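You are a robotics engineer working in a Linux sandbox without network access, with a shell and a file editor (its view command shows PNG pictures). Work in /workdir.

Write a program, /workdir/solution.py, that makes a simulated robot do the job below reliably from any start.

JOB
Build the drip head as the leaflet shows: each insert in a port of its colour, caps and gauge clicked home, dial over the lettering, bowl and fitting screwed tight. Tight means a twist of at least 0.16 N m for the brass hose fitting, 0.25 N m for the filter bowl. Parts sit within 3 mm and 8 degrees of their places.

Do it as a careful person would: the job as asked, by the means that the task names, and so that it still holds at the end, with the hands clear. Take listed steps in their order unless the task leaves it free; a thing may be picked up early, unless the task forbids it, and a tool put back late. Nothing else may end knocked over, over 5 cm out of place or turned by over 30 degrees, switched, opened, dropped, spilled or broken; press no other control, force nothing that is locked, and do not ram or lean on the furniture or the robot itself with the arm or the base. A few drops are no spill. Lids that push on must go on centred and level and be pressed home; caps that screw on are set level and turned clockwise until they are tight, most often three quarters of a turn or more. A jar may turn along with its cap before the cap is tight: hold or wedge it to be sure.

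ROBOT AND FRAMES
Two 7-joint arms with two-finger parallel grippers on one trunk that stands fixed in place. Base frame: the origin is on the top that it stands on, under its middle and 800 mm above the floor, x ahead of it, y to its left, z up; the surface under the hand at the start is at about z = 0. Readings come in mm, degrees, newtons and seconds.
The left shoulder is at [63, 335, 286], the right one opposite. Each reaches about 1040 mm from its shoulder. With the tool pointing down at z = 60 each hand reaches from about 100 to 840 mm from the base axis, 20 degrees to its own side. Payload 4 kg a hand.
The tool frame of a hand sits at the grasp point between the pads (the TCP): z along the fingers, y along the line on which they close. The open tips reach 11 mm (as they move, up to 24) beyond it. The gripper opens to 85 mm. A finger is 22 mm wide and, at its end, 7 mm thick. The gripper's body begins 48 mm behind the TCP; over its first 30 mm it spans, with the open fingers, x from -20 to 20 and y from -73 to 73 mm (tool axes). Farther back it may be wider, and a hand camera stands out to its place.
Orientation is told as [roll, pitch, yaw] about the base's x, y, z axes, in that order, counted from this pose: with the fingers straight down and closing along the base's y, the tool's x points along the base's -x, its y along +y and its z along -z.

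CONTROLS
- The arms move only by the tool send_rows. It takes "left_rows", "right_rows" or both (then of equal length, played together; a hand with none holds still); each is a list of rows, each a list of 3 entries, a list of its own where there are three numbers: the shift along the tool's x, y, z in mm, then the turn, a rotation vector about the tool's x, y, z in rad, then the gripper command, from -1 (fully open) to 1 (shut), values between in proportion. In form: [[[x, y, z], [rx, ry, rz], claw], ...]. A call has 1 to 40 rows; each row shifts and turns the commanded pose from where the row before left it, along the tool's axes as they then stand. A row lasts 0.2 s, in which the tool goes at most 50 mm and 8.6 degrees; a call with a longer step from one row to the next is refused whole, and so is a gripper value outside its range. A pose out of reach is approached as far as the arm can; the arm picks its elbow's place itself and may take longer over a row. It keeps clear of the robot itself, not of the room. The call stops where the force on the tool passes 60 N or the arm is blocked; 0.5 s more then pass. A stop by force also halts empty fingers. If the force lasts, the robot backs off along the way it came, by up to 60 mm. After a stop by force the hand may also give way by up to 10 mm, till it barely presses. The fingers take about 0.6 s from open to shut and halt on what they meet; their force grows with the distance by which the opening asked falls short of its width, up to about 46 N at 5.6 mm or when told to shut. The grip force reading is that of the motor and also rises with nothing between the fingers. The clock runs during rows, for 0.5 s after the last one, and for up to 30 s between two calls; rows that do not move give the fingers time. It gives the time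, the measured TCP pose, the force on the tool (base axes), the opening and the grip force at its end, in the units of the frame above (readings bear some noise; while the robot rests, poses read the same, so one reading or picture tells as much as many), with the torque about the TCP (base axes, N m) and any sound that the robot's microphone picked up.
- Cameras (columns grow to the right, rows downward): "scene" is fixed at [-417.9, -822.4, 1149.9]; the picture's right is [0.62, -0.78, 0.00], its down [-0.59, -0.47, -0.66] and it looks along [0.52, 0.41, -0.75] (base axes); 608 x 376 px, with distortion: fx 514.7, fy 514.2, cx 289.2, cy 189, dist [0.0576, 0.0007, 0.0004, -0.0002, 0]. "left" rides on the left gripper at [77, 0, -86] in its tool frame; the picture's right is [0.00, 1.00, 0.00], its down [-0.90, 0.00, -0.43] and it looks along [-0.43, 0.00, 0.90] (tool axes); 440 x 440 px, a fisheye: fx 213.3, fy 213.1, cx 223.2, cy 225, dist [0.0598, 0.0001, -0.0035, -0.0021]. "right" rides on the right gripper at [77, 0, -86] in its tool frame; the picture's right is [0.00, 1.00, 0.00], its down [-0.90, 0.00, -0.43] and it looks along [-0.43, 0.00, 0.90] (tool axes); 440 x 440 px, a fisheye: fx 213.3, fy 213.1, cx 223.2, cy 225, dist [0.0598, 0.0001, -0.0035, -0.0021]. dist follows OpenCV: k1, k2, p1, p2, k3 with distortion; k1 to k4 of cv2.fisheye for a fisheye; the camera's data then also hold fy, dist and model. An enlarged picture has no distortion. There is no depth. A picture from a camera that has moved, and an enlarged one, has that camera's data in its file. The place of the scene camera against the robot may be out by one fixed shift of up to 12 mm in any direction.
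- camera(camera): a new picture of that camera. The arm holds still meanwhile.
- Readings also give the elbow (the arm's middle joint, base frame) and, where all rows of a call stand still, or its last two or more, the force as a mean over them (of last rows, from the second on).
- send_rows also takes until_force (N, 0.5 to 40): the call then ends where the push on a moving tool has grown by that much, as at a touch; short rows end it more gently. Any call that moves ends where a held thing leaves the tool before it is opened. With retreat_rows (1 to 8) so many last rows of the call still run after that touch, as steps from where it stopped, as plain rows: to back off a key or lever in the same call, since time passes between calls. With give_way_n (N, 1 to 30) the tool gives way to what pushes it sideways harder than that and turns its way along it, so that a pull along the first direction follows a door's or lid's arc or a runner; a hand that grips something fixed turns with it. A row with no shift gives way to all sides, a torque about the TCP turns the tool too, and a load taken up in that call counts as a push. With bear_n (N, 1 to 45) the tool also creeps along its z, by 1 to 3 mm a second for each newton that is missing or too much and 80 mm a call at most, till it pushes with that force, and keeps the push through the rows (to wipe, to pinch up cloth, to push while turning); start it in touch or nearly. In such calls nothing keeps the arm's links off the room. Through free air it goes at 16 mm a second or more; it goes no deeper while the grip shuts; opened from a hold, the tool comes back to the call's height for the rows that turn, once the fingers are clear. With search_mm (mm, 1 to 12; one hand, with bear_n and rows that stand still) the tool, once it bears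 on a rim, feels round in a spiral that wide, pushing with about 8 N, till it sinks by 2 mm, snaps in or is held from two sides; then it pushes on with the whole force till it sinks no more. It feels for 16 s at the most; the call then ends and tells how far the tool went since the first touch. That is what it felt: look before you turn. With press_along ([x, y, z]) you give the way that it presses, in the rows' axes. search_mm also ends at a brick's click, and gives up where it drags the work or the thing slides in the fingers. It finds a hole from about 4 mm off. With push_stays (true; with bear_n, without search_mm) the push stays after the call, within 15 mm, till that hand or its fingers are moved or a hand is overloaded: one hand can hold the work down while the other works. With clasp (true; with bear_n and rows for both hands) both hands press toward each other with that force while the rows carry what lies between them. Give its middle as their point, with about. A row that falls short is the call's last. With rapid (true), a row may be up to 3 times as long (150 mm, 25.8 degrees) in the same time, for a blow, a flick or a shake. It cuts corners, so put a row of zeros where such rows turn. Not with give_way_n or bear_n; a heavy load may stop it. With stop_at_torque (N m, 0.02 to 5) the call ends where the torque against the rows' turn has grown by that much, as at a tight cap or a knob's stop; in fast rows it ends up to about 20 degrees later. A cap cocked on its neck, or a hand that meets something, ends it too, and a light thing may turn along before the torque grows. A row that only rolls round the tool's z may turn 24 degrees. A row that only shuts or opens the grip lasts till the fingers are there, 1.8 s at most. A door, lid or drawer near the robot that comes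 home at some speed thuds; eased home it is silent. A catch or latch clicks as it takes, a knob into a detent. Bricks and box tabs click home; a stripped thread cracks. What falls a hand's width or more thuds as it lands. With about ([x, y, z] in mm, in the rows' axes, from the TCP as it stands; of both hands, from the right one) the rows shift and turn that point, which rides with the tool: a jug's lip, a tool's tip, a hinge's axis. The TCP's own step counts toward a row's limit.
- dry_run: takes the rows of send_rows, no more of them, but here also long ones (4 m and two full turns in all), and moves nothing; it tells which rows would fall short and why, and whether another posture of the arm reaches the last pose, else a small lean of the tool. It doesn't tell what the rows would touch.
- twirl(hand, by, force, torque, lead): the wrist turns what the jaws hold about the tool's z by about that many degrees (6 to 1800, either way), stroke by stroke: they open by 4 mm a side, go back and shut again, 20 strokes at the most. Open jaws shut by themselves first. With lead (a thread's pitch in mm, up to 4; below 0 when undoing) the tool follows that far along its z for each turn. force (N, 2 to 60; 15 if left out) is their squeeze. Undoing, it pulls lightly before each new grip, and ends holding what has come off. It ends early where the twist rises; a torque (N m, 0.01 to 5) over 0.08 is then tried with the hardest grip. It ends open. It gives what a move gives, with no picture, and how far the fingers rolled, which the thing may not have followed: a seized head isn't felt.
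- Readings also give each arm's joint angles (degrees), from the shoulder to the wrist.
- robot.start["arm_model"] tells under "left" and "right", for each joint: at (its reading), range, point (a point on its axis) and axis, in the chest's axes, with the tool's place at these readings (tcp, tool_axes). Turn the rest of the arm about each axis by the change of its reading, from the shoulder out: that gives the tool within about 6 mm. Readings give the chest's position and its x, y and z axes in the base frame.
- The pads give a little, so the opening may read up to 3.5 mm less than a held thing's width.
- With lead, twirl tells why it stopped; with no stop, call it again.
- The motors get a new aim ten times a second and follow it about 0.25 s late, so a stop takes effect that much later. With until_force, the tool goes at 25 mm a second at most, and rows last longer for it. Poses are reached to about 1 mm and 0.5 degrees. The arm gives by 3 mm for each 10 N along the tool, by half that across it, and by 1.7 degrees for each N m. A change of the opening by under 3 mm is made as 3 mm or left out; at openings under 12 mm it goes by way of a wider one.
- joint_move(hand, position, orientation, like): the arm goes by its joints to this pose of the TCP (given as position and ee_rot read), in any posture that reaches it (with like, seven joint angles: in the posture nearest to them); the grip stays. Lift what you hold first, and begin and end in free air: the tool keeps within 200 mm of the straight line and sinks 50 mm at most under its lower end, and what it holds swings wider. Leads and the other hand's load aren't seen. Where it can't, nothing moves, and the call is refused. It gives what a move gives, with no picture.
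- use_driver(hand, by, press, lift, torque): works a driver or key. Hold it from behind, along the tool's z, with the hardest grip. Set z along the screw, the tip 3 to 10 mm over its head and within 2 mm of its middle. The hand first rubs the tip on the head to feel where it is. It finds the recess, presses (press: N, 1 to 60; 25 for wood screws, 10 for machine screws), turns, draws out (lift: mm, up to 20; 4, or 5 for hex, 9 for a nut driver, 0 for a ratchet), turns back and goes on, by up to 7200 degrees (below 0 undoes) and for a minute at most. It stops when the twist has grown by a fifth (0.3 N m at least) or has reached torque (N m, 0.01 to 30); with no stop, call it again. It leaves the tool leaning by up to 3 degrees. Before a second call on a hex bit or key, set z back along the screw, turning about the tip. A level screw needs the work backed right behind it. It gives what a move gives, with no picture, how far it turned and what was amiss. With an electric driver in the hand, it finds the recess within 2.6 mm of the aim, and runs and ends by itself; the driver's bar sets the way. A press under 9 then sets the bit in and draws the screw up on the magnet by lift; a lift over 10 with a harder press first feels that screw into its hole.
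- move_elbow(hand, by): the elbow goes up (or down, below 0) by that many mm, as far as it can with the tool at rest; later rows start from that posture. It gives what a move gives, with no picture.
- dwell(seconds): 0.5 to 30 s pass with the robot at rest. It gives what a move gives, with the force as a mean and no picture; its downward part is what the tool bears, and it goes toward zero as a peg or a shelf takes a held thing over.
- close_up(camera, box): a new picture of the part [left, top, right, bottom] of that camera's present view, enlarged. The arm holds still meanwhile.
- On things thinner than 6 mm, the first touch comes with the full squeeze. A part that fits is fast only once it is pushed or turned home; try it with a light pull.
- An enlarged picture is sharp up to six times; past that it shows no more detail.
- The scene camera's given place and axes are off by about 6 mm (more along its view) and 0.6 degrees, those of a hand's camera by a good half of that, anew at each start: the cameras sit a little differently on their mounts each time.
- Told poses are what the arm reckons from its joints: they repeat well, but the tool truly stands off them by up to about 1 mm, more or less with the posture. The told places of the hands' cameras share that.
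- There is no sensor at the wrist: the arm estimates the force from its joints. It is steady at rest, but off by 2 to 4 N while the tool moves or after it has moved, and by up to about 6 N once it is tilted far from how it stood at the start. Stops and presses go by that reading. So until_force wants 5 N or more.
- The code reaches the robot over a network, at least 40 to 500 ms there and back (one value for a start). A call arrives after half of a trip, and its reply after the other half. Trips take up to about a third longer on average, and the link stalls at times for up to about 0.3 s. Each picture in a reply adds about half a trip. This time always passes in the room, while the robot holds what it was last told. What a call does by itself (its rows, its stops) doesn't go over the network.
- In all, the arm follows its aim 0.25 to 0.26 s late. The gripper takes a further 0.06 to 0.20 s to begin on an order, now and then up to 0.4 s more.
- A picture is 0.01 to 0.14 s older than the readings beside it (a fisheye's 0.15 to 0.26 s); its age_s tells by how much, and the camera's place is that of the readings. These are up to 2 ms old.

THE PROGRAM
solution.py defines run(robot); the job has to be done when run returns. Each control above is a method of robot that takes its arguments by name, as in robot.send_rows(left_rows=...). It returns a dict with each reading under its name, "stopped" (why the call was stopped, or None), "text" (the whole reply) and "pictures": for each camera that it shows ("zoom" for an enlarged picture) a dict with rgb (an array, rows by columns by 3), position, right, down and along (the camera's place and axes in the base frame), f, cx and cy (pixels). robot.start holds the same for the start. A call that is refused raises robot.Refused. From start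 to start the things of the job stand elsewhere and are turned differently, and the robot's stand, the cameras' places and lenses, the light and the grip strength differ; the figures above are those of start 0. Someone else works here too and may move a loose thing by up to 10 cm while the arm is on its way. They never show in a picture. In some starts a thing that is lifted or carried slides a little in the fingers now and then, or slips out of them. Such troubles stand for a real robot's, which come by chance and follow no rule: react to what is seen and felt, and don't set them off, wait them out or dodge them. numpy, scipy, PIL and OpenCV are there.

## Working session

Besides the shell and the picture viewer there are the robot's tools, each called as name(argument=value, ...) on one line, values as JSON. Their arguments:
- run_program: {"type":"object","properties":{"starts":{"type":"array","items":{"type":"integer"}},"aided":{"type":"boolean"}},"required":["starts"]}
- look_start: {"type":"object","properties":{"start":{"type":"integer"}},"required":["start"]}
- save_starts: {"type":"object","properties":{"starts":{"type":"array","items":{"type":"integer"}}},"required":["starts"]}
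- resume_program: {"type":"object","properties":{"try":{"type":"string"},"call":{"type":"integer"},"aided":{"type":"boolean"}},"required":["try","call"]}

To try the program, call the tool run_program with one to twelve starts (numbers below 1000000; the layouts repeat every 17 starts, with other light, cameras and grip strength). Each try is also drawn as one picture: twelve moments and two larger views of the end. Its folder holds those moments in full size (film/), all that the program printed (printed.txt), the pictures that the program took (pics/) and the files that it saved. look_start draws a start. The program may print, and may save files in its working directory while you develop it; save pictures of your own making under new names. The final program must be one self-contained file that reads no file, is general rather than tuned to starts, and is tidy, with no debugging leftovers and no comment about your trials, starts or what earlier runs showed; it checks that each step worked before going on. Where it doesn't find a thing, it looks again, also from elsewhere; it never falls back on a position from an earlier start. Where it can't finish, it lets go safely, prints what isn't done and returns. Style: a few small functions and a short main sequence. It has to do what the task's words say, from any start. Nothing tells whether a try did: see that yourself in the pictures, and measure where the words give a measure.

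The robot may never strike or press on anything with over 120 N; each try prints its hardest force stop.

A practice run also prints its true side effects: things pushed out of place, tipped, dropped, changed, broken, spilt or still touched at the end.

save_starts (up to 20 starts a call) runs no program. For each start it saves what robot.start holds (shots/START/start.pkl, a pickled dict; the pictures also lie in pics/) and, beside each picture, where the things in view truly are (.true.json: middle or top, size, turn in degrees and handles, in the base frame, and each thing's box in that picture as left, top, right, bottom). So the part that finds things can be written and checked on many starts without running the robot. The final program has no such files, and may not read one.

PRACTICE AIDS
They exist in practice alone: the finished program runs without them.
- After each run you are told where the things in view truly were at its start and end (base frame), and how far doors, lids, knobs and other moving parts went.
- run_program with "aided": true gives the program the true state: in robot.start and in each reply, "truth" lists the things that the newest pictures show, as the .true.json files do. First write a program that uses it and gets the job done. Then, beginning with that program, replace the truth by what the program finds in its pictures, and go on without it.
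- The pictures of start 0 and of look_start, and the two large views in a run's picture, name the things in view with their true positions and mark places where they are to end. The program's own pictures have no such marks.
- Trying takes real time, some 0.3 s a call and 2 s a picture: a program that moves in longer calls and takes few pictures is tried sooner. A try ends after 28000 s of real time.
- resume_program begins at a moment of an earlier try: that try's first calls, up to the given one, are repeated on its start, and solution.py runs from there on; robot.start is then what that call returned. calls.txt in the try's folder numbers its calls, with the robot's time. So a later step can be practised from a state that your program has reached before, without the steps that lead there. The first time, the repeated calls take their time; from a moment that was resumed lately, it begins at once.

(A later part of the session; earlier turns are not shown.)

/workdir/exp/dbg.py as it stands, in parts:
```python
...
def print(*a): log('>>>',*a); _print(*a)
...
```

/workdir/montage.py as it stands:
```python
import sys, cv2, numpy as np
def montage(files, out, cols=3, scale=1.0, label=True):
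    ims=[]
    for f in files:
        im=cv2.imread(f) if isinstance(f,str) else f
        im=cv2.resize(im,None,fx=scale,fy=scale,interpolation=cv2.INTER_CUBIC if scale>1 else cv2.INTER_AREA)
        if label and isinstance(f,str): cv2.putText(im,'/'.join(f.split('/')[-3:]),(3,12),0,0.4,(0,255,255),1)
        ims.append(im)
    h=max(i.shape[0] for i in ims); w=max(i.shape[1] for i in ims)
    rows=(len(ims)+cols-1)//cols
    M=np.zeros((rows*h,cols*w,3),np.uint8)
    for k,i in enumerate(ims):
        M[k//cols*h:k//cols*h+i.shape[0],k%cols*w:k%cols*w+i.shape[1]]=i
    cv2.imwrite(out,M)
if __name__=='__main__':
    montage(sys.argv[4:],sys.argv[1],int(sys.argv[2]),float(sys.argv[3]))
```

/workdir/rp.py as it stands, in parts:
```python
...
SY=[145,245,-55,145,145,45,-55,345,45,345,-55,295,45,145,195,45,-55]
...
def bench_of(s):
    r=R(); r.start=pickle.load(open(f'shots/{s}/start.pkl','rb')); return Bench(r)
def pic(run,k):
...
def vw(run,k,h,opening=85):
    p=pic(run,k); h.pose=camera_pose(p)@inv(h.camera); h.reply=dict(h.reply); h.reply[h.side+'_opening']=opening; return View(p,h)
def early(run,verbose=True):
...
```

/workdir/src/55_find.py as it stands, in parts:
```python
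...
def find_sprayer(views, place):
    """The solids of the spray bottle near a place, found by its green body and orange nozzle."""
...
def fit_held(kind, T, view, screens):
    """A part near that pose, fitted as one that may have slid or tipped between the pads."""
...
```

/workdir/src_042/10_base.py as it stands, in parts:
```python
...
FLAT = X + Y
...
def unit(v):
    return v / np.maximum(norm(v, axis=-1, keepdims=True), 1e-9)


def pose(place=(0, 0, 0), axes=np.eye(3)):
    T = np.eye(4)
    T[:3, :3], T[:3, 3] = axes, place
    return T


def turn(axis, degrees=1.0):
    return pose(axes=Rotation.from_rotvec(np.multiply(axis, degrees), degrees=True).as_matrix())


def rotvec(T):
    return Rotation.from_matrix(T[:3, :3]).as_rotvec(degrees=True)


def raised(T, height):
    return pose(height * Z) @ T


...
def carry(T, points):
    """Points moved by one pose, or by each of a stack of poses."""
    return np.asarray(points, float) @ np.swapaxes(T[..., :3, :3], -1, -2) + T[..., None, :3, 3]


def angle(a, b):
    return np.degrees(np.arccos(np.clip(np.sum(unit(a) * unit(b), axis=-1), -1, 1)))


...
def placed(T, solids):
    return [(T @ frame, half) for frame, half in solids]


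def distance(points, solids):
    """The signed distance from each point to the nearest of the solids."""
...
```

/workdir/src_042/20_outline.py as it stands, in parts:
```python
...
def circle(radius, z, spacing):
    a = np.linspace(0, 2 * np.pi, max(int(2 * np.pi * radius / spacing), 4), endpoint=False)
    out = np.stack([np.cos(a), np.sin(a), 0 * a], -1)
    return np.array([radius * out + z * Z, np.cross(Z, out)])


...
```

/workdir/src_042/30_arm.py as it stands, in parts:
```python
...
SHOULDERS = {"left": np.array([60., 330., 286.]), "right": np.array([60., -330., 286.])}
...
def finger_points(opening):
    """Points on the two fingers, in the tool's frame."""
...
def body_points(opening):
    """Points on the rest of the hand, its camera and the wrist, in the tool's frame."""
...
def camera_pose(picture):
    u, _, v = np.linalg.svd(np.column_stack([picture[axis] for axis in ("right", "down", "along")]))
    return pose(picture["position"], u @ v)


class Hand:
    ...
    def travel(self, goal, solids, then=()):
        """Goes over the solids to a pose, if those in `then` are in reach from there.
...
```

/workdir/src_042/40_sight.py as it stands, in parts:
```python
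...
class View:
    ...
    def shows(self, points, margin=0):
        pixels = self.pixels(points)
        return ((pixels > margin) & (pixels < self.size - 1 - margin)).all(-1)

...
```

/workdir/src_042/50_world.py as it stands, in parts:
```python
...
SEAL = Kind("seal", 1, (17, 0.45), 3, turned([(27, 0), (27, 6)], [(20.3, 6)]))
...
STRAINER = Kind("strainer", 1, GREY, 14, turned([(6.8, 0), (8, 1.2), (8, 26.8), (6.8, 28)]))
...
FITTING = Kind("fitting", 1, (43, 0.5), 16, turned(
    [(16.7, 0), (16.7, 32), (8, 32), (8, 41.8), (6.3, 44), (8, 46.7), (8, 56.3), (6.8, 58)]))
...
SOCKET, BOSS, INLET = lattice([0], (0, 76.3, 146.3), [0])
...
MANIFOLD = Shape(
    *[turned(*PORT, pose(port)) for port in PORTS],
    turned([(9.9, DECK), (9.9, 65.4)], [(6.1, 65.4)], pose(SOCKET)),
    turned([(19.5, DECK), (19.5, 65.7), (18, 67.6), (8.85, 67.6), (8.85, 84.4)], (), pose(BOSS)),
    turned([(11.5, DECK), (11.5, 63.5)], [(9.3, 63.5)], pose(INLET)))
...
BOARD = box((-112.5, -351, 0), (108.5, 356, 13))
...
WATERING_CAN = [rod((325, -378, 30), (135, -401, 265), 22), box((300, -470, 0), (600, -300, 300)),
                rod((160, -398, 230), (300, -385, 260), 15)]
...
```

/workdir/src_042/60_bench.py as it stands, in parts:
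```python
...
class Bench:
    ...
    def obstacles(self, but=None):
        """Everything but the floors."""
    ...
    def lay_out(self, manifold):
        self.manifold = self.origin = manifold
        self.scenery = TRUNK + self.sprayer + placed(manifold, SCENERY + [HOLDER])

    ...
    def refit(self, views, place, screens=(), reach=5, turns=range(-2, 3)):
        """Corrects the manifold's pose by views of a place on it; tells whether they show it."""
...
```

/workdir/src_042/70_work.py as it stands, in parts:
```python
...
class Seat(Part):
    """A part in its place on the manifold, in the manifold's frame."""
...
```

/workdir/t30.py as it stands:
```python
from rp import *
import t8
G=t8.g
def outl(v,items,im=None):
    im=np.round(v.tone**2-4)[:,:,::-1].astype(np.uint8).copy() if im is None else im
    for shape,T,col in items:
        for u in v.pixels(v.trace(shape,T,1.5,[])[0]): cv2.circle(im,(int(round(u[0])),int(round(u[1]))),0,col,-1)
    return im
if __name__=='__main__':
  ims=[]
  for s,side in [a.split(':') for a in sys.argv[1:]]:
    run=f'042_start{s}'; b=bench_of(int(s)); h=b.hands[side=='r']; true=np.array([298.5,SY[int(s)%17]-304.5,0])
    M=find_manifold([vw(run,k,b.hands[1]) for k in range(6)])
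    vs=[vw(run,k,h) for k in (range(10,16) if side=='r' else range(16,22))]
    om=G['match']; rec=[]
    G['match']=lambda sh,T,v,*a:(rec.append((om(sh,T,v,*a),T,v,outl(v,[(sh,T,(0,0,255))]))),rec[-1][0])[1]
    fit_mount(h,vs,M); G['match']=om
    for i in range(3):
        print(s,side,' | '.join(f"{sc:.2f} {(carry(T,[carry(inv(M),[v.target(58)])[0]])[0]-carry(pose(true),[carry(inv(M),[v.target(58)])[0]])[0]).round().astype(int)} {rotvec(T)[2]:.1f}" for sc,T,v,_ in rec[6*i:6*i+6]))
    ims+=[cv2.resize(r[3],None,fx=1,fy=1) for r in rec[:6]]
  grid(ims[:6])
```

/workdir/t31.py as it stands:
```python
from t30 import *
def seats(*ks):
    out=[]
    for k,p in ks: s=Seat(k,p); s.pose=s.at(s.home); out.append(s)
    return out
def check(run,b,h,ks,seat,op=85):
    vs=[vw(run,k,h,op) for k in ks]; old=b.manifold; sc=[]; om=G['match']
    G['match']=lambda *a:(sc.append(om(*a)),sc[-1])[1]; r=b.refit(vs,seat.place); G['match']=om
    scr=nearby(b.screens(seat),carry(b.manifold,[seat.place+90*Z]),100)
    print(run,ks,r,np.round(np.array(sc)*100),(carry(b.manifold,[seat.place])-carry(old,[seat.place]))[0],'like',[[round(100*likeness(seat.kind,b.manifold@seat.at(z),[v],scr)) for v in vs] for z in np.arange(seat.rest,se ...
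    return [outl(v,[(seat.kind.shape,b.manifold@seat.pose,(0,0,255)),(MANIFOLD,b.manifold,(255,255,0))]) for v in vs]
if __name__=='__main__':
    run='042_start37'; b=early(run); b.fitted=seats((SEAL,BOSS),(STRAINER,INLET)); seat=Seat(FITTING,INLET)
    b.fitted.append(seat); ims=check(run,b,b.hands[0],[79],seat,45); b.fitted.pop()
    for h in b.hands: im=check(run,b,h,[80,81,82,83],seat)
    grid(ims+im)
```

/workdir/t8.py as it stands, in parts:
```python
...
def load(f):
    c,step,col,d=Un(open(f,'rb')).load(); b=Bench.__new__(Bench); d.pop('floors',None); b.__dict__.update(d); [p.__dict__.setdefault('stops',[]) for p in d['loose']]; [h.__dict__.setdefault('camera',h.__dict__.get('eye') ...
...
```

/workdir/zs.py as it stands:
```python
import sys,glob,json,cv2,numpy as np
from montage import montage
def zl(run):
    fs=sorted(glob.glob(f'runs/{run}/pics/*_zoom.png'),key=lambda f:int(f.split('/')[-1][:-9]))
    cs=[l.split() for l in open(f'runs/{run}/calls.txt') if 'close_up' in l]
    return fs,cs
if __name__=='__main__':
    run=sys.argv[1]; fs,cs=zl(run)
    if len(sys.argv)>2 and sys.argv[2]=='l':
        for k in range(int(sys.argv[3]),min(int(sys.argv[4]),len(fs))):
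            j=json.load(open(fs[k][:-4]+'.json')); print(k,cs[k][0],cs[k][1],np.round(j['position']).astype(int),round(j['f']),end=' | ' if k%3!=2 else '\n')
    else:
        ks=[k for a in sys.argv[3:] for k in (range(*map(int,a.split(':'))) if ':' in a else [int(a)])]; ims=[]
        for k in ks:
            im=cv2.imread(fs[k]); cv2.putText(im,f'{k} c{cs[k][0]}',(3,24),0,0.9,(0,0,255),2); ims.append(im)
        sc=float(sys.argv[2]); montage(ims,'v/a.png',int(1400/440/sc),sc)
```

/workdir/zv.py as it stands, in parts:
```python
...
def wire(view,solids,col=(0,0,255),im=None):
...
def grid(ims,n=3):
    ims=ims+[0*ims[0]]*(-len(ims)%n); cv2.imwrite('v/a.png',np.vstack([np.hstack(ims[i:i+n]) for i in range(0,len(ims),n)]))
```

View /workdir/v/a.png

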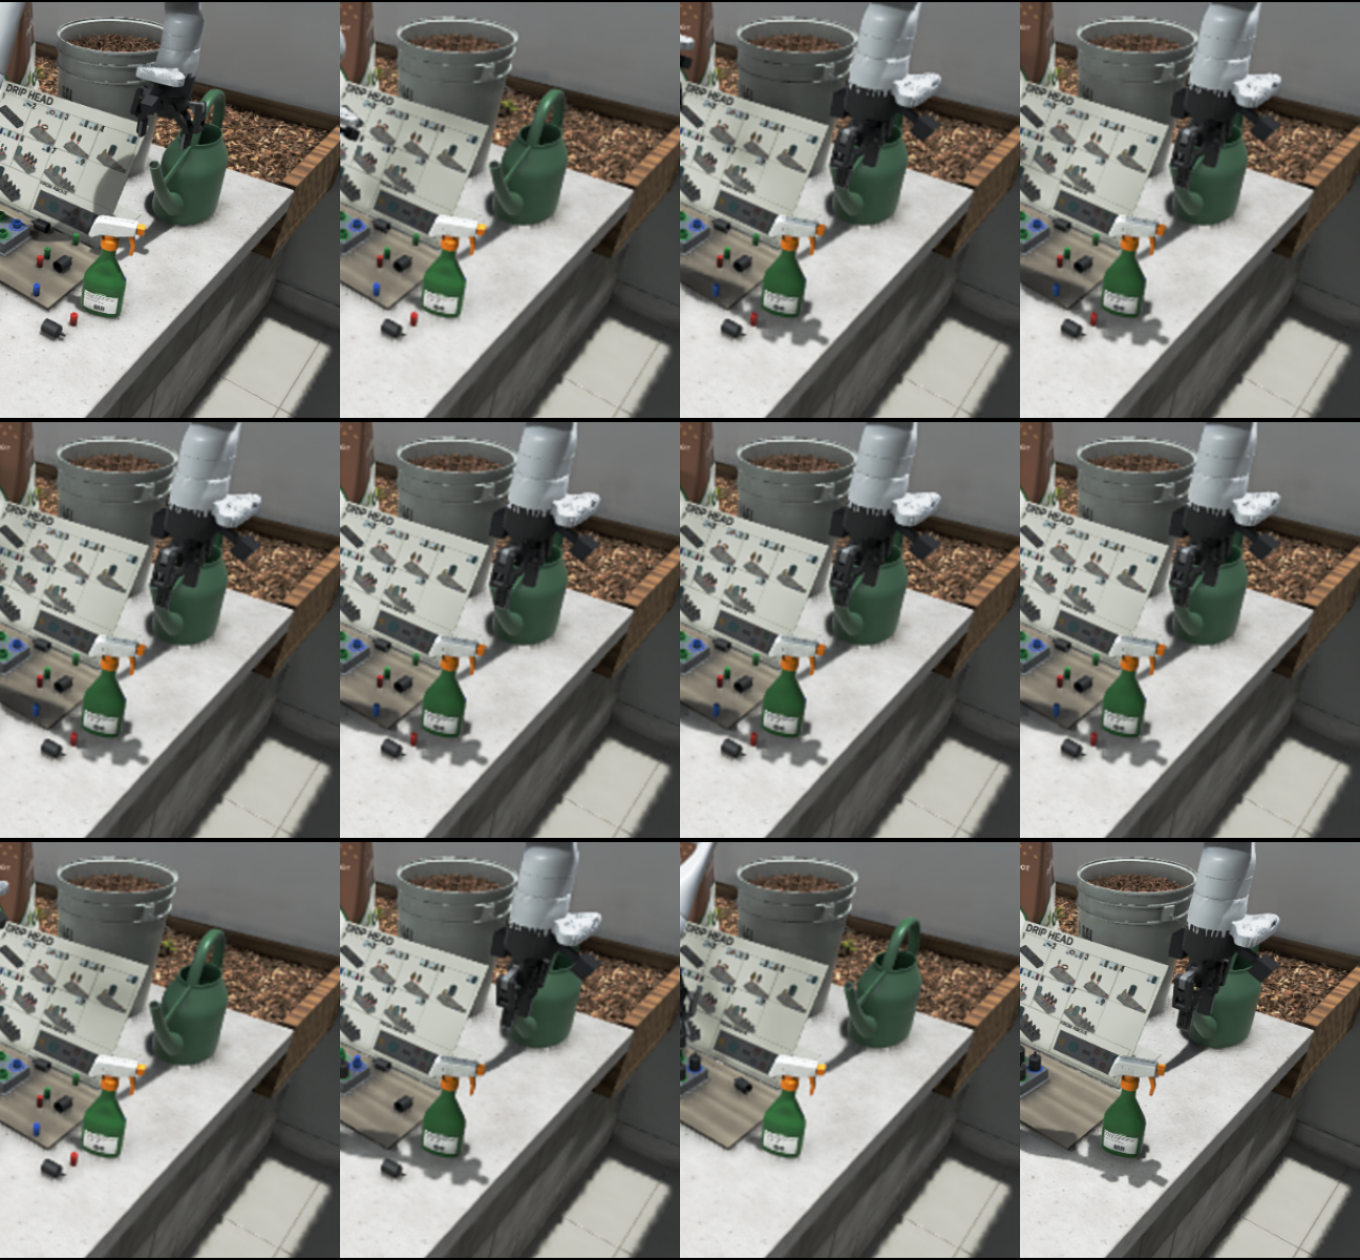

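```bash
cd /workdir && cat > t33.py <<'E'
from t30 import *
def elbow(side,T,sw=0):
    s=SHOULDERS[side]; w=T[:3,3]-310*T[:3,2]; span=norm(w-s); out=(w-s)/span; m=(span**2+421**2-314**2)/(2*span); r=np.sqrt(max(421**2-m*m,0))
    return w,s+m*out+r*(turn(out,sw)[:3,:3]@unit(Z-out*out[2]))
if __name__=='__main__':
    run=sys.argv[1]; t0,t1=map(float,sys.argv[2:4]); b=early(run,False); fs,cs=zl(run); h=b.hands[1]
    can=placed(b.origin,WATERING_CAN)
    for k in range(len(fs)):
        if t0<float(cs[k][1])<t1:
            T=camera_pose(json.load(open(fs[k][:-4]+'.json')))@inv(h.camera); w,e=elbow('right',T)
            g=distance(carry(T,body_points(42)),can).min(); f=[distance(np.linspace(*elbow('right',T,a),12),can).min()-45 for a in (-40,0,40)]
            if min(g,*f)<60: print(k,cs[k][:2],T[:3,3],'z',T[:3,2].round(2),'wrist',w,'body',round(g),'fore',np.round(f))
E
python3 t33.py 042_start38 2100 3000
```

```text
429 ['1235', '2761.6'] [ 358.3 -561.8  110.2] z [-0.1 -0.1 -1. ] wrist [ 385.  -516.3  415.6] body 17 fore [110. 110. 110.]
438 ['1293', '2888.2'] [ 363.3 -503.7   95.8] z [ 0.  -0.3 -0.9] wrist [ 350.9 -400.2  387.7] body 60 fore [156. 156. 156.]
```

```bash
cd /workdir && python3 zs.py 042_start38 l 405 450;  python3 zs.py 042_start38 0.45 424:445; sed -n 1225,1300p runs/042_start38/calls.txt | awk '{printf "%s:%s:%s ", $1,$2,substr($4,1,4)}'
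```

```text
405 1084 2218.8 [320 390 416] 492 | 406 1087 2254.9 [310  62 296] 917 | 407 1090 2261.1 [370 -28 298] 918
408 1093 2267.2 [280 -89 297] 927 | 409 1096 2273.3 [218   0 297] 927 | 410 1102 2293.1 [ 360 -374  177] 490
411 1109 2308.7 [297  64 223] 580 | 412 1122 2434.3 [158 111 224] 777 | 413 1132 2456.7 [ 300 -160  238] 641
414 1139 2468.0 [ 299 -162  277] 935 | 415 1143 2481.8 [297 150 239] 670 | 416 1152 2498.1 [260 -18 286] 467
417 1159 2511.3 [259 -16 284] 502 | 418 1162 2516.6 [ 266 -259  224] 512 | 419 1170 2533.5 [298  -7 249] 580
420 1183 2658.9 [ 297 -448  195] 1156 | 421 1190 2675.2 [ 368 -308  190] 890 | 422 1196 2684.9 [ 378 -306  234] 1187
423 1199 2692.2 [ 380 -438  195] 1172 | 424 1208 2708.2 [ 339 -190  190] 749 | 425 1214 2718.2 [ 347 -184  233] 900
426 1217 2725.5 [ 328 -496  174] 1171 | 427 1225 2740.2 [ 380 -206  172] 852 | 428 1232 2751.2 [ 402 -206  213] 1139
429 1235 2761.6 [ 403 -484  182] 1033 | 430 1245 2782.0 [ 416 -331  191] 789 | 431 1250 2790.6 [ 425 -334  235] 1059
432 1253 2798.1 [ 418 -405  196] 1239 | 433 1260 2811.6 [ 391 -192  191] 794 | 434 1267 2822.8 [ 396 -185  234] 901
435 1271 2837.4 [  81 -627  161] 1019 | 436 1283 2862.0 [ 428 -181  172] 793 | 437 1290 2873.2 [ 450 -173  213] 1044
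438 1293 2888.2 [ 352 -404  151] 820 | 439 1302 2906.9 [145 -57 114] 764 | 440 1311 2924.6 [ 191 -182  184] 888
441 1314 2931.2 [ 193 -177  184] 896 | 442 1322 2951.5 [ 308 -428  139] 557 | 443 1329 2963.6 [ 320 -472  153] 800
444 1334 2978.9 [ 272 -229  230] 569 | 445 1347 3008.9 [198 138 186] 905 | 446 1354 3024.1 [285  42 156] 753
447 1361 3037.1 [174 105 208] 899 | 448 1370 3057.2 [141 -68  50] 795 | 449 1381 3086.0 [ 172 -229  198] 753
1225:2740.2:clos 1226:2742.5:send 1227:2743.8:send 1228:2745.1:send 1229:2747.2:send 1230:2748.5:send 1231:2750.8:send 1232:2751.2:clos 1233:2753.9:dry_ 1234:2761.2:send 1235:2761.6:clos 1236:2763.4:send 1237:2764.8:send 1238:2766.1:send 1239:2769.6:send 1240:2771.1:send 1241:2773.2:send 1242:2773.7:dry_ 1243:2774.2:dry_ 1244:2781.6:send 1245:2782.0:clos 1246:2784.4:send 1247:2786.5:send 1248:2787.9:send 1249:2790.2:send 1250:2790.6:clos 1251:2794.2:dry_ 1252:2797.7:send 1253:2798.1:clos 1254:2799.9:send 1255:2803.4:send 1256:2805.2:send 1257:2807.2:send 1258:2807.6:dry_ 1259:2811.2:send 1260:2811.6:clos 1261:2814.0:send 1262:2815.3:send 1263:2816.5:send 1264:2818.7:send 1265:2820.0:send 1266:2822.3:send 1267:2822.8:clos 1268:2825.6:dry_ 1269:2834.5:send 1270:2837.0:send 1271:2837.4:clos 1272:2839.2:send 1273:2840.5:send 1274:2841.8:send 1275:2845.3:send 1276:2846.8:send 1277:2848.9:send 1278:2849.4:dry_ 1279:2849.8:dry_ 1280:2850.2:dry_ 1281:2859.1:send 1282:2861.7:send 1283:2862.0:clos 1284:2864.5:send 1285:2865.9:send 1286:2867.2:send 1287:2869.2:send 1288:2870.5:send 1289:2872.8:send 1290:2873.2:clos 1291:2882.4:dry_ 1292:2887.9:send 1293:2888.2:clos 1294:2890.0:send 1295:2891.3:send 1296:2892.6:send 1297:2896.1:send 1298:2897.6:send 1299:2899.7:send 1300:2900.2:dry_ 
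```

View /workdir/v/a.png

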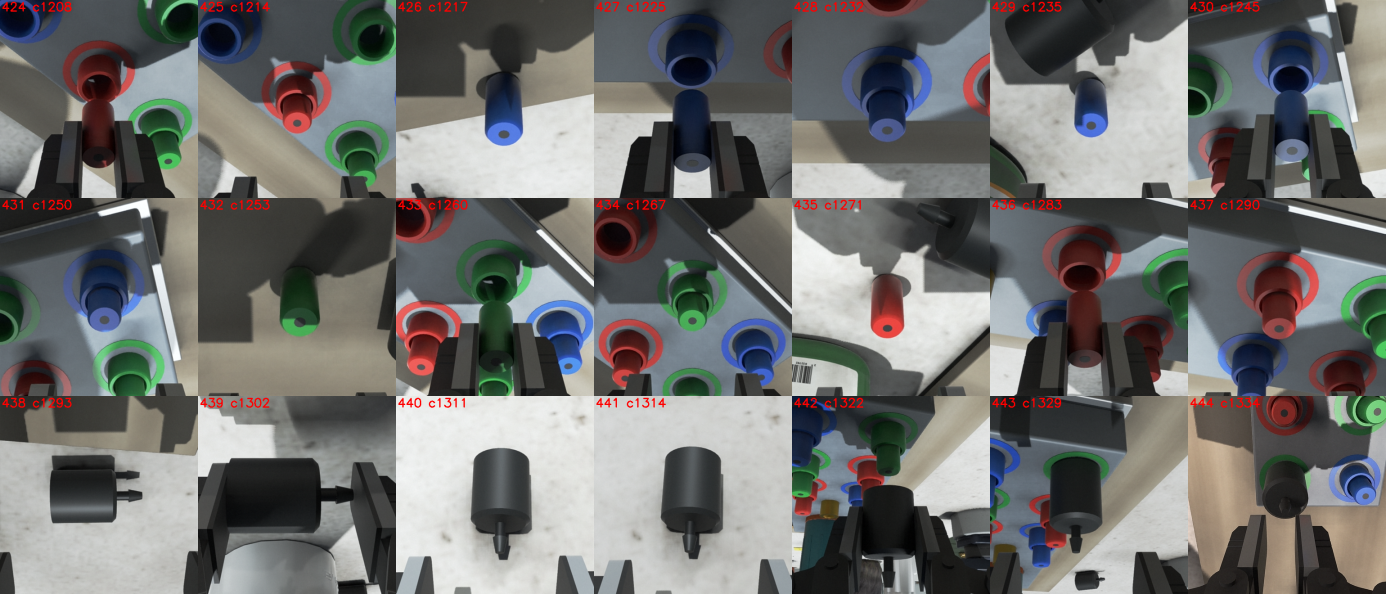

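```bash
cd /workdir && cat > t34.py <<'E'
from t30 import *
ims=[]
for s in sys.argv[1:]:
    run=f'042_start{s}'; b=early(run,False); fs,cs=zl(run); h=b.hands[1]; can=placed(b.origin,WATERING_CAN); tip=carry(b.origin,[(135,-401,265),(200,-393,185)])
    n=0
    for k in range(min(len(fs),300)):
        if k<16 or k>21:
            p=json.load(open(fs[k][:-4]+'.json'))
            if p['position'][1]<b.origin[1,3]-150:
                v=vw(run,k,h)
                if v.shows(tip,5).any() and n<6: n+=1; ims.append(wire(v,can)); print(s,k,v.eye)
grid(ims[:9])
E
python3 t34.py 38 33; grep -h -i -A6 "watering" shots/38/pics/*.true.json | head -40
```

```text
Traceback (most recent call last):
  File "/workdir/t34.py", line 12, in <module>
    grid(ims[:9])
    ~~~~^^^^^^^^^
  File "/workdir/zv.py", line 28, in grid
    ims=ims+[0*ims[0]]*(-len(ims)%n); cv2.imwrite('v/a.png',np.vstack([np.hstack(ims[i:i+n]) for i in range(0,len(ims),n)]))
               ~~~^^^
IndexError: list index out of range
```

View /workdir/v/a.png

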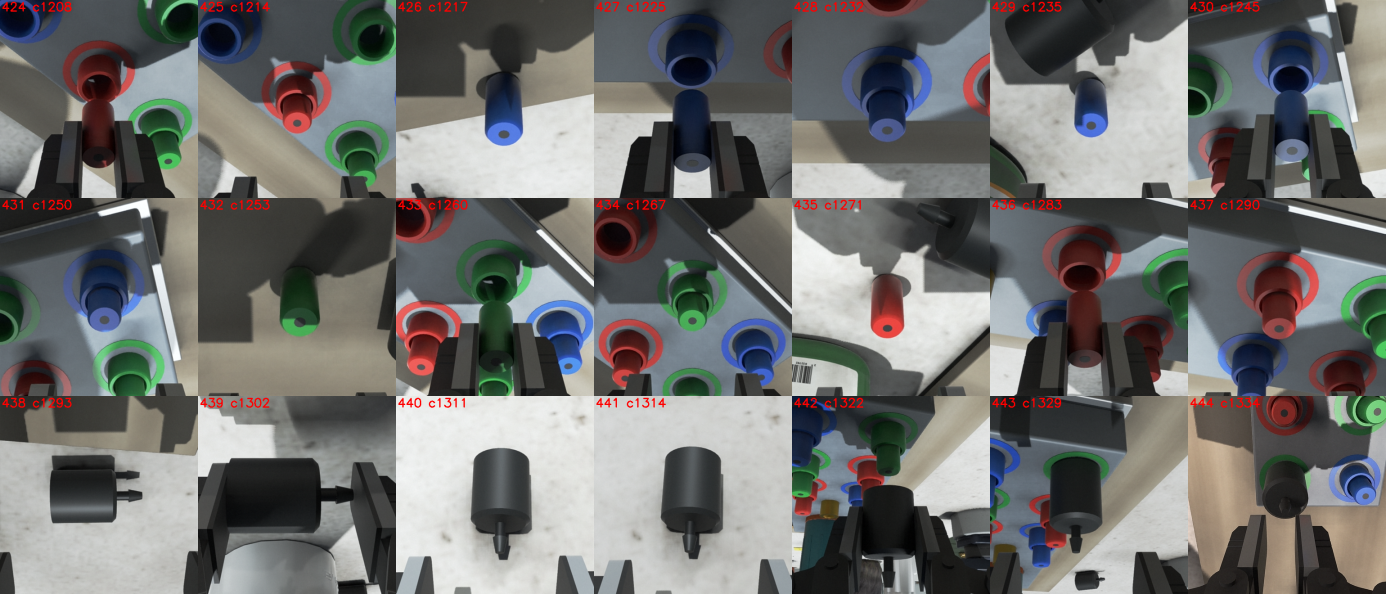

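```bash
cd /workdir && cat > t34.py <<'E'
from t30 import *
def proj(p,P):
    L=carry(inv(camera_pose(p)),P)
    if p.get('model','')=='fisheye' or len(p['dist'])==4:
        a=np.radians(angle(L,Z))[:,None]; a=a*(1+p['dist'][0]*a**2); return p['f']*a*unit(L[:,:2])+(p['cx'],p['cy'])
    u=L[:,:2]/L[:,2:]; r2=(u**2).sum(1,keepdims=True); return p['f']*u*(1+p['dist'][0]*r2)+(p['cx'],p['cy'])
if __name__=='__main__':
  ims=[]
  for s in map(int,sys.argv[1:]):
    st=pickle.load(open(f'shots/{s}/start.pkl','rb')); O=pose([298.5,SY[s%17]-304.5,0]); can=placed(O,WATERING_CAN)
    for cam in ('scene','right'):
        p=st['pictures'][cam]; c=proj(p,carry(O,[(180,-395,220)]))[0]; k=5 if cam=='scene' else 2.2
        M=np.array([[k,0,175-k*c[0]],[0,k,175-k*c[1]]]); im=cv2.warpAffine(np.uint8(p['rgb'])[:,:,::-1].copy(),M,(350,350),flags=cv2.INTER_CUBIC)
        for F,h in can:
            if len(h)==2:
                for z in np.linspace(-h[1],h[1],5):
                    for u in proj(p,carry(F,circle(h[0],z,4)[0])): cv2.circle(im,tuple(map(int,M@[*u,1])),0,(0,0,255),-1)
        cv2.putText(im,f'{s}',(3,14),0,0.5,(0,255,255),1); ims.append(im)
  grid(ims,4)
E
python3 t34.py 38 33 4 31 32 34
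```

```text
(no output)
```

View /workdir/v/a.png

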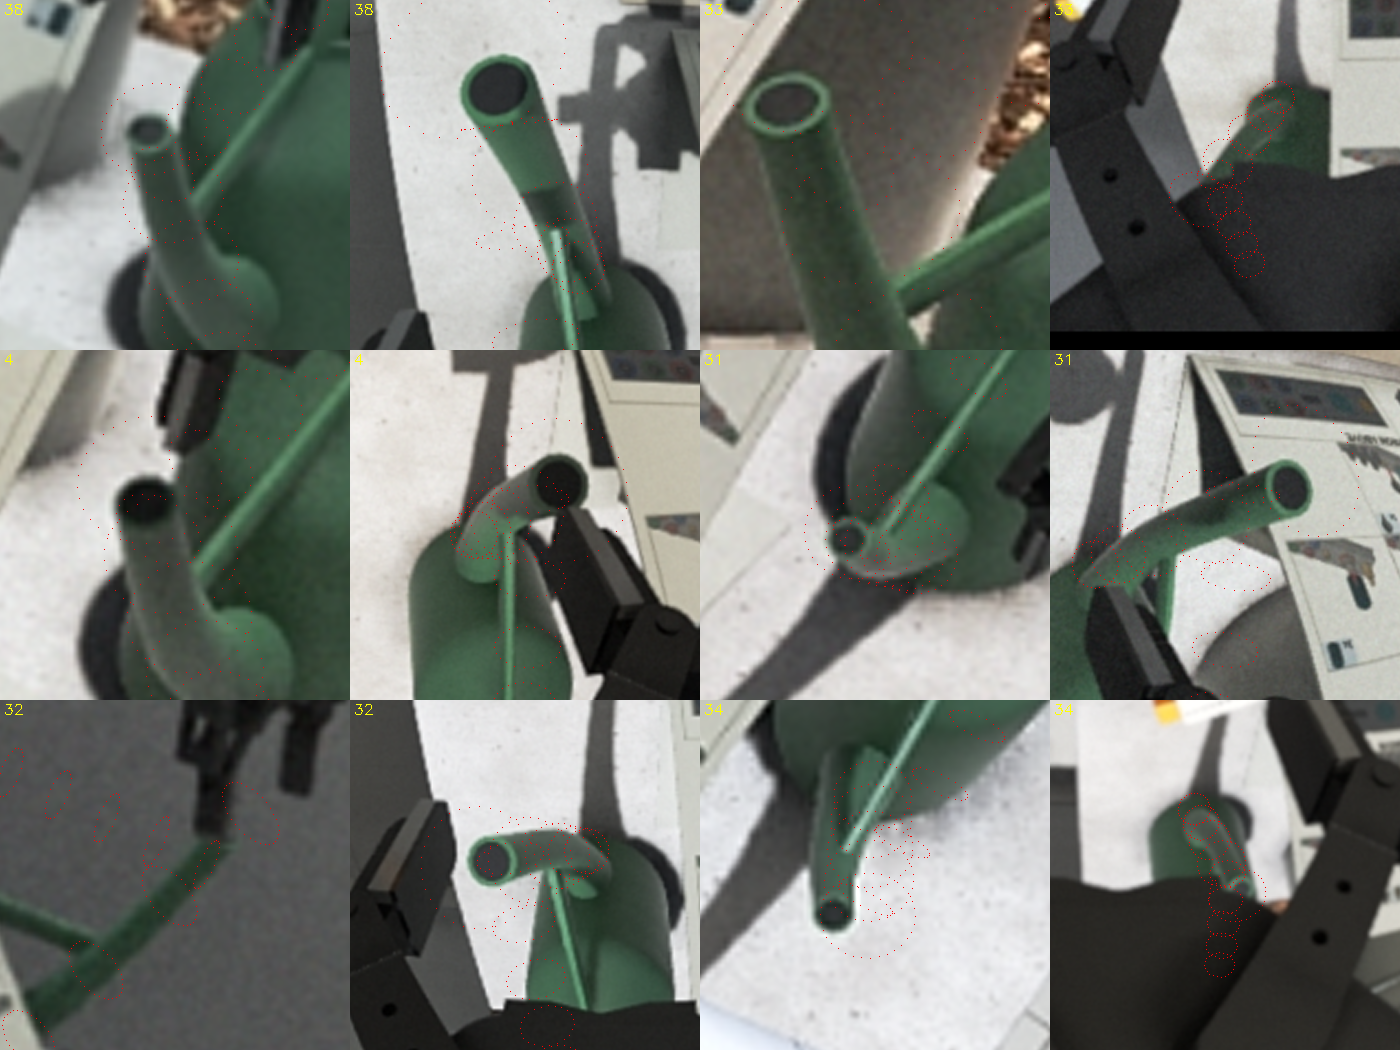

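```bash
cd /workdir && cat > t35.py <<'E'
from t33 import *
run='042_start38'; b=early(run); fs,cs=zl(run); h=b.hands[1]; can=placed(b.origin,WATERING_CAN)
b.sprayer=find_sprayer([vw(run,k,h) for k in range(6,10)],carry(b.origin @ BOARD[0], [(0, -BOARD[1][1] - 70, 0)])[0] * FLAT); b.lay_out(b.origin)
P=lambda k: camera_pose(json.load(open(fs[k][:-4]+'.json')))@inv(h.camera)
def dense(path):
    return [np.array([pose((1-t)*a[:3,3]+t*c[:3,3],(a@turn(rotvec(inv(a)@c),t))[:3,:3]) for t in np.linspace(0,1,20)]) for a,c in zip(path,path[1:])]
def go(name,a,c,op):
    for w in (-150,0,150):
        h.aim=a; h.asked=op; h.reply=dict(h.reply); h.reply['right_joint angles']=[0,0,0,0,0,0,w]; rec=[]
        h.reaches=lambda p:True; h.move=lambda *p:rec.append(p)
        h.travel(c,b.obstacles()+b.floors)
        if rec:
            p=[a,*rec[0]]; pts=np.vstack([finger_points(op),body_points(op)])
            print(name,w,'z',[round(T[2,3]) for T in p[1:-2:3]],'gaps',[round(distance(carry(d,pts),can).min()) for d in dense(p)])
        else: print(name,w,None)
for k,op in ((423,28),(426,28),(429,28),(432,28),(435,28),(438,61)):
    g=P(k)@pose(70*Z); go(f'to{k}',P(k-1),P(k),op); print('  pick',[round(distance(carry(d,body_points(op)),can).min()) for d in dense([P(k),g,raised(g,50)])]); go(f'from{k}',raised(g,50),P(k+1),op-14)
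E
python3 t35.py
```

```text
38 first [1.5 4.5] 0.0 | right [-0.4  0.3] 0.16 mount [-1.8 -1.3 -4.3] [-0.   0.3  0.1] | left [-1.2 -0.1] -0.00 mount [ 2.7  4.  11.6] [-0.1  0.1  0. ]
to423 -150 z [162, 153, 138, 124] gaps [192, 192, 176, 160, 144, 129, 114, 99, 84, 71, 71, 71]
to423 0 z [162, 153, 138, 124] gaps [192, 192, 176, 160, 144, 129, 114, 99, 84, 71, 71, 71]
to423 150 z [162, 153, 138, 124] gaps [192, 192, 176, 160, 144, 129, 114, 99, 84, 71, 71, 71]
  pick [71, 79]
from423 -150 z [105, 108, 114, 119] gaps [79, 79, 79, 102, 127, 157, 190, 213, 232, 250, 269, 269]
from423 0 z [105, 108, 114, 119] gaps [79, 79, 79, 102, 127, 157, 190, 213, 232, 250, 269, 269]
from423 150 z [105, 108, 114, 119] gaps [79, 79, 79, 102, 127, 157, 190, 213, 232, 250, 269, 269]
to426 -150 z [160, 150, 150, 150] gaps [263, 263, 240, 222, 199, 167, 128, 100, 94, 94, 101, 73]
to426 0 z [160, 150, 150, 150] gaps [263, 263, 240, 222, 199, 167, 128, 100, 94, 94, 101, 73]
to426 150 z [160, 150, 150, 150] gaps [263, 263, 240, 222, 199, 167, 128, 100, 94, 94, 101, 73]
  pick [73, 93]
from426 -150 z [104, 107, 112, 117] gaps [98, 98, 87, 112, 130, 151, 180, 191, 198, 227, 281, 281]
from426 0 z [104, 107, 112, 117] gaps [98, 98, 86, 86, 91, 116, 150, 186, 219, 253, 281, 281]
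from426 150 z [104, 107, 112, 117] gaps [98, 98, 86, 86, 91, 116, 150, 186, 219, 253, 281, 281]
to429 -150 z [157, 260, 260, 260] gaps [267, 267, 245, 205, 167, 136, 104, 75, 54, 48, 19, 17]
to429 0 z [157, 260, 260, 260] gaps [267, 267, 245, 205, 167, 136, 104, 75, 54, 48, 19, 17]
to429 150 z [157, 260, 260, 260] gaps [267, 267, 233, 186, 174, 136, 115, 98, 54, 46, 19, 17]
  pick [12, 12]
from429 -150 z [91, 98, 109, 120] gaps [12, 12, 12, 22, 41, 62, 84, 79, 93, 121, 160, 160]
from429 0 z [91, 98, 109, 120] gaps [12, 12, 12, 22, 41, 62, 84, 79, 93, 121, 160, 160]
from429 150 z [91, 260, 260, 260] gaps [12, 3, 35, 36, 46, 64, 86, 110, 136, 164, 160, 160]
to432 -150 z [163, 153, 139, 124] gaps [159, 159, 150, 141, 132, 123, 114, 105, 96, 88, 88, 88]
to432 0 z [163, 153, 139, 124] gaps [159, 159, 150, 141, 132, 123, 114, 105, 96, 88, 88, 88]
to432 150 z [163, 153, 139, 124] gaps [159, 159, 127, 121, 124, 142, 128, 121, 118, 88, 88, 88]
  pick [87, 89]
from432 -150 z [105, 109, 114, 119] gaps [89, 89, 89, 116, 144, 168, 184, 199, 214, 231, 249, 249]
from432 0 z [105, 109, 114, 119] gaps [89, 89, 89, 116, 144, 168, 184, 199, 214, 231, 249, 249]
from432 150 z [105, 109, 114, 119] gaps [89, 89, 89, 116, 144, 168, 184, 199, 214, 231, 249, 249]
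to435 -150 z [161, 260, 260, 260] gaps [248, 246, 229, 201, 163, 143, 143, 148, 171, 199, 222, 227]
to435 0 z [161, 260, 260, 260] gaps [248, 246, 223, 187, 144, 121, 121, 123, 148, 182, 222, 227]
to435 150 z [161, 260, 260, 260] gaps [248, 246, 223, 187, 144, 121, 121, 123, 148, 182, 222, 227]
  pick [226, 211]
from435 -150 z [91, 260, 260, 260] gaps [211, 201, 166, 136, 120, 120, 122, 153, 209, 251, 274, 274]
from435 0 z [91, 260, 260, 260] gaps [211, 201, 166, 136, 120, 120, 122, 153, 209, 251, 274, 274]
from435 150 z [91, 260, 260, 260] gaps [211, 201, 181, 157, 136, 136, 145, 182, 217, 249, 274, 274]
to438 -150 z [158, 142, 119, 96] gaps [272, 272, 245, 212, 182, 154, 128, 105, 81, 60, 60, 60]
to438 0 z [158, 142, 119, 96] gaps [272, 272, 245, 212, 182, 154, 128, 105, 81, 60, 60, 60]
to438 150 z [158, 142, 119, 96] gaps [272, 272, 223, 190, 153, 140, 119, 102, 78, 60, 60, 60]
  pick [60, 56]
from438 -150 z [80, 150, 150, 150] gaps [56, 31, 31, 76, 123, 168, 220, 245, 332, 397, 447, 463]
from438 0 z [80, 150, 150, 150] gaps [56, 31, 31, 81, 132, 183, 234, 280, 345, 406, 447, 463]
from438 150 z [80, 150, 150, 150] gaps [56, 31, 31, 81, 132, 183, 234, 280, 345, 406, 447, 463]
```

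```bash
cd /workdir && awk '$2>2100 && $2<3000 && /joint/' runs/042_start38/calls.txt; cat > solution.py <<'E'
def run(robot):
    for k,v in robot.start.items():
        if k.startswith('right') and 'allow' not in k: print(k,v)
    print(robot.start.get('text','')[:300])
E
```

```text
1069 2199.9 s joint_move
```

resume_program(try="042_start33", call=689)

```text
start 33: the program ran to its end; ended at 1580 s after 0 calls; force stops 0; side effects: drip cap on the floor; mister is still touched; picture: runs/044_start33/film.png
truly, at the start (base frame, mm): red flow insert middle [156.0, -747.0, 14.0], turned 19.0 degrees; green flow insert middle [351.0, -678.0, 27.0], turned -93.0 degrees; blue flow insert middle [332.0, -618.0, 27.0], turned -40.0 degrees; blue flow insert middle [114.0, -626.0, 14.0], turned 68.0 degrees; red flow insert middle [311.0, -689.0, 27.0], turned 168.0 degrees; green flow insert middle [289.0, -582.0, 27.0], turned -161.0 degrees; inlet strainer middle [246.0, 27.0, 14.0], turned -144.0 degrees; orange seal middle [298.0, -55.0, 24.0], turned -90.0 degrees; filter screen middle [201.0, -208.0, 38.0], turned 179.0 degrees; barbed cap middle [296.0, -149.0, 27.0], turned -27.0 degrees; barbed cap middle [205.0, -443.0, 37.0], turned -90.0 degrees; barbed cap middle [268.0, -691.0, 27.0], turned -2.0 degrees; barbed cap middle [156.0, -641.0, 14.0], turned 170.0 degrees; barbed cap middle [374.0, -737.0, 14.0], turned 77.0 degrees; barbed cap middle [390.0, -562.0, 27.0], turned -98.0 degrees; brass hose fitting middle [76.0, -14.0, 17.0], turned 3.0 degrees
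truly, at the end (base frame, mm): red flow insert middle [273.0, -457.0, 63.0], turned 122.0 degrees; green flow insert middle [323.0, -457.0, 63.0], turned -166.0 degrees; blue flow insert middle [274.0, -407.0, 63.0], turned -116.0 degrees; blue flow insert middle [324.0, -508.0, 63.0], turned -98.0 degrees; red flow insert middle [324.0, -407.0, 63.0], turned 147.0 degrees; inlet strainer middle [299.0, -213.0, 63.0], turned -145.0 degrees; orange seal middle [299.0, -283.0, 52.0], turned 30.0 degrees; filter screen middle [299.0, -283.0, 92.0], turned 119.0 degrees; barbed cap middle [295.0, -152.0, 27.0], turned -111.0 degrees; barbed cap middle [205.0, -443.0, 37.0], turned -90.0 degrees; barbed cap middle [268.0, -689.0, 27.0], turned 83.0 degrees; barbed cap middle [273.0, -507.0, 73.0], turned -105.0 degrees; barbed cap middle [388.0, -562.0, 27.0], turned 178.0 degrees; filter bowl middle [299.0, -283.0, 92.0], turned -177.0 degrees; pressure gauge middle [139.0, -139.0, 10.0], turned -129.0 degrees; small spray bottle middle [283.0, -778.0, 114.0], turned 112.0 degrees
right_position [387.6, -617.2, 64.0]
right_ee_rot [1.0, 59.4, -90.9]
right_force [-2.1, -1.1, -1.7]
right_moment [0.26, 0.17, -0.1]
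right_opening 42.5
right_grasp_force 0.0
right_joint angles [-82.3, 88.3, -69.2, 57.6, 24.1, 101.7, 117.9]
right_elbow [106.9, -747.9, 304.0]
clock: 1579.5
left_position: [260.5, 675.7, 371.0]
left_ee_rot: [0.2, -0.1, -90.0]
left_force: [1.3, -1.8, -0.2]
left_moment: [0.23, -0.07, -0.08]
left_opening: 64.4
left_grasp_force: 0.2
left_joint angles: [-15.3, 16.8, 62.0, 82.9, -14.9, 89.2, -13.5]
left_elbow: [180.1, 372.0, 687.1]
right_positio
```

```bash
cd /workdir && python3 zs.py 042_start38 l 59 86; cat > t36.py <<'E'
from t31 import *
run='042_start38'; b=early(run); b.fitted=seats((SEAL,BOSS),(STRAINER,INLET)); seat=Seat(FITTING,INLET); M=b.manifold
ims=[]
for k in range(75,81):
  for h in b.hands[:1]:
    b.manifold=M; v=vw(run,k,h,33.4); 
    best=None
    for tilt in (0,):
        T=pose(h.pose[:3,3]*FLAT+Z*91); p=fit_held(FITTING,T,v,[])
    sc=[]; om=G['match']; G['match']=lambda *a:(sc.append(om(*a)),sc[-1])[1]; r=b.refit([v],INLET,p.solids); G['match']=om
    print(k,h.pose[:3,3],h.pose[:3,2].round(2),'held',round(p.score,2),p.pose[:3,3],'refit',r,np.round(sc,2),carry(b.manifold,[INLET])[0])
    ims.append(outl(v,[(FITTING.shape,p.pose,(0,0,255)),(MANIFOLD,b.manifold,(255,255,0))]))
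grid(ims)
E
python3 t36.py
```

```text
59 264 546.9 [ 89   1 201] 1106
60 274 570.9 [311  63 298] 926 | 61 277 577.1 [373 -26 298] 929 | 62 280 583.3 [283 -88 298] 927
63 283 589.5 [222   1 298] 927 | 64 286 596.0 [224   7 227] 529 | 65 301 630.4 [  8 -51 367] 384
66 304 636.5 [  9  57 366] 383 | 67 307 642.6 [118  57 366] 382 | 68 310 648.9 [117 -51 366] 383
69 313 660.3 [191  78 197] 958 | 70 322 676.4 [297  64 205] 854 | 71 328 685.9 [299  62 248] 1176
72 331 694.0 [222 237 198] 837 | 73 341 717.9 [161 159  57] 690 | 74 350 738.4 [228 353 190] 604
75 359 754.7 [337  54 212] 430 | 76 364 762.4 [336  57 210] 433 | 77 370 771.3 [337  62 210] 446
78 374 778.0 [334  59 210] 434 | 79 380 787.0 [335  57 214] 445 | 80 384 792.4 [335  59 214] 454
81 391 803.8 [329  46 248] 569 | 82 397 835.4 [312  66 297] 927 | 83 400 841.5 [375 -23 298] 936
84 403 847.6 [286 -84 298] 929 | 85 406 853.8 [224   4 298] 939 | 38 first [1.5 4.5] 0.0 | right [-0.4  0.3] 0.16 mount [-1.8 -1.3 -4.3] [-0.   0.3  0.1] | left [-1.2 -0.1] -0.00 mount [ 2.7  4.  11.6] [-0.1  0.1  0. ]
75 [298.9 -14.  125. ] [-0. -0. -1.] held 0.23 [299.  -14.1  96.8] refit True [0.2 0.6] [300.  -17.4   0. ]
76 [300.  -11.6 122.9] [-0.  0. -1.] held 0.23 [300.  -12.1  93.8] refit True [0.2 0.5] [300.1 -16.8  -0. ]
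77 [301.2  -7.8 124.2] [-0. -0. -1.] held 0.23 [305.1   0.1  90.9] refit False [ 0.1 -0.1] [297.7 -12.9   0. ]
78 [299.2 -10.2 123.8] [-0.  0. -1.] held 0.24 [303.   -2.8  97.9] refit True [0.1 0.4] [300.1 -16.6  -0. ]
79 [300.7  -9.4 125. ] [ 0.  0. -1.] held 0.22 [304.6  -1.5  91.3] refit True [0.2 0.4] [302.1 -16.9  -0. ]
80 [301.9  -6.5 124. ] [ 0.  0. -1.] held 0.27 [305.9   1.5  98.4] refit True [0.1 0.4] [301.9 -18.1   0. ]
```

View /workdir/v/a.png

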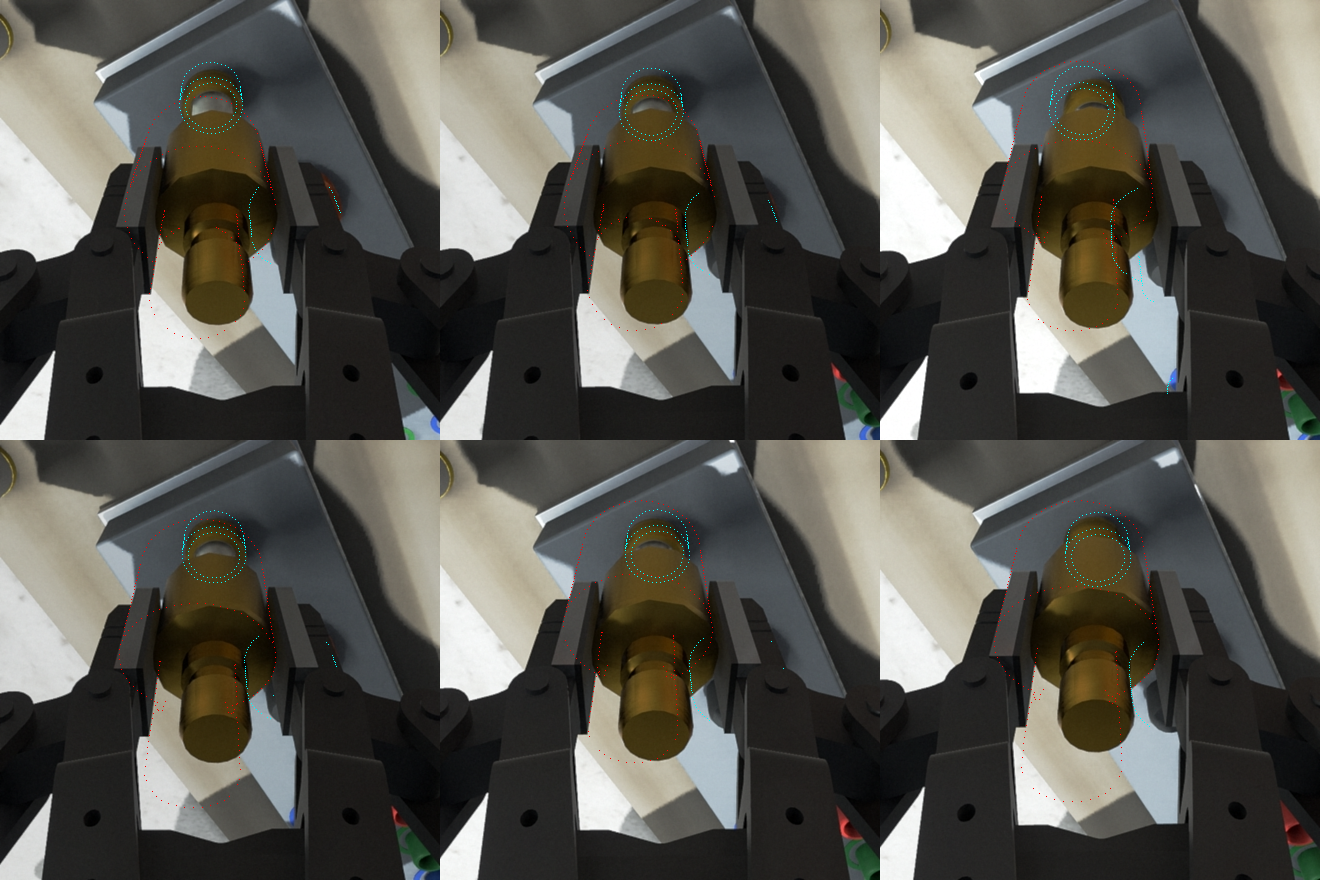

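```bash
cd /workdir && sed -i 's/b.hands\[:1\]/b.hands[1:]/; s/np.round(sc,2)/np.round(np.array(sc)*100)/' t36.py && python3 t36.py
```

```text
38 first [1.5 4.5] 0.0 | right [-0.4  0.3] 0.16 mount [-1.8 -1.3 -4.3] [-0.   0.3  0.1] | left [-1.2 -0.1] -0.00 mount [ 2.7  4.  11.6] [-0.1  0.1  0. ]
75 [299.4 -13.3 126.1] [-0. -0. -1.] held 0.62 [298.9 -14.2  92.9] refit True [62. 68.] [299.1 -12.4   0. ]
76 [300.4 -10.8 124. ] [-0.  0. -1.] held 0.6 [299.9 -11.6  90.7] refit True [53. 61.] [300.2 -11.1  -0. ]
77 [301.6  -6.9 125.3] [-0. -0. -1.] held 0.61 [301.   -7.9  91.9] refit True [53. 64.] [297.9 -12.2  -0. ]
78 [299.6  -9.4 124.9] [-0.  0. -1.] held 0.61 [298.5 -11.1  91.2] refit True [55. 58.] [299.2 -12.3   0. ]
79 [301.1  -8.6 126.2] [ 0.  0. -1.] held 0.65 [300.4  -9.4  92.4] refit True [44. 63.] [297.9 -12.4  -0. ]
80 [302.2  -5.7 125.1] [ 0.  0. -1.] held 0.66 [301.6  -6.6  91.3] refit True [33. 50.] [301.8 -11.1   0. ]
```

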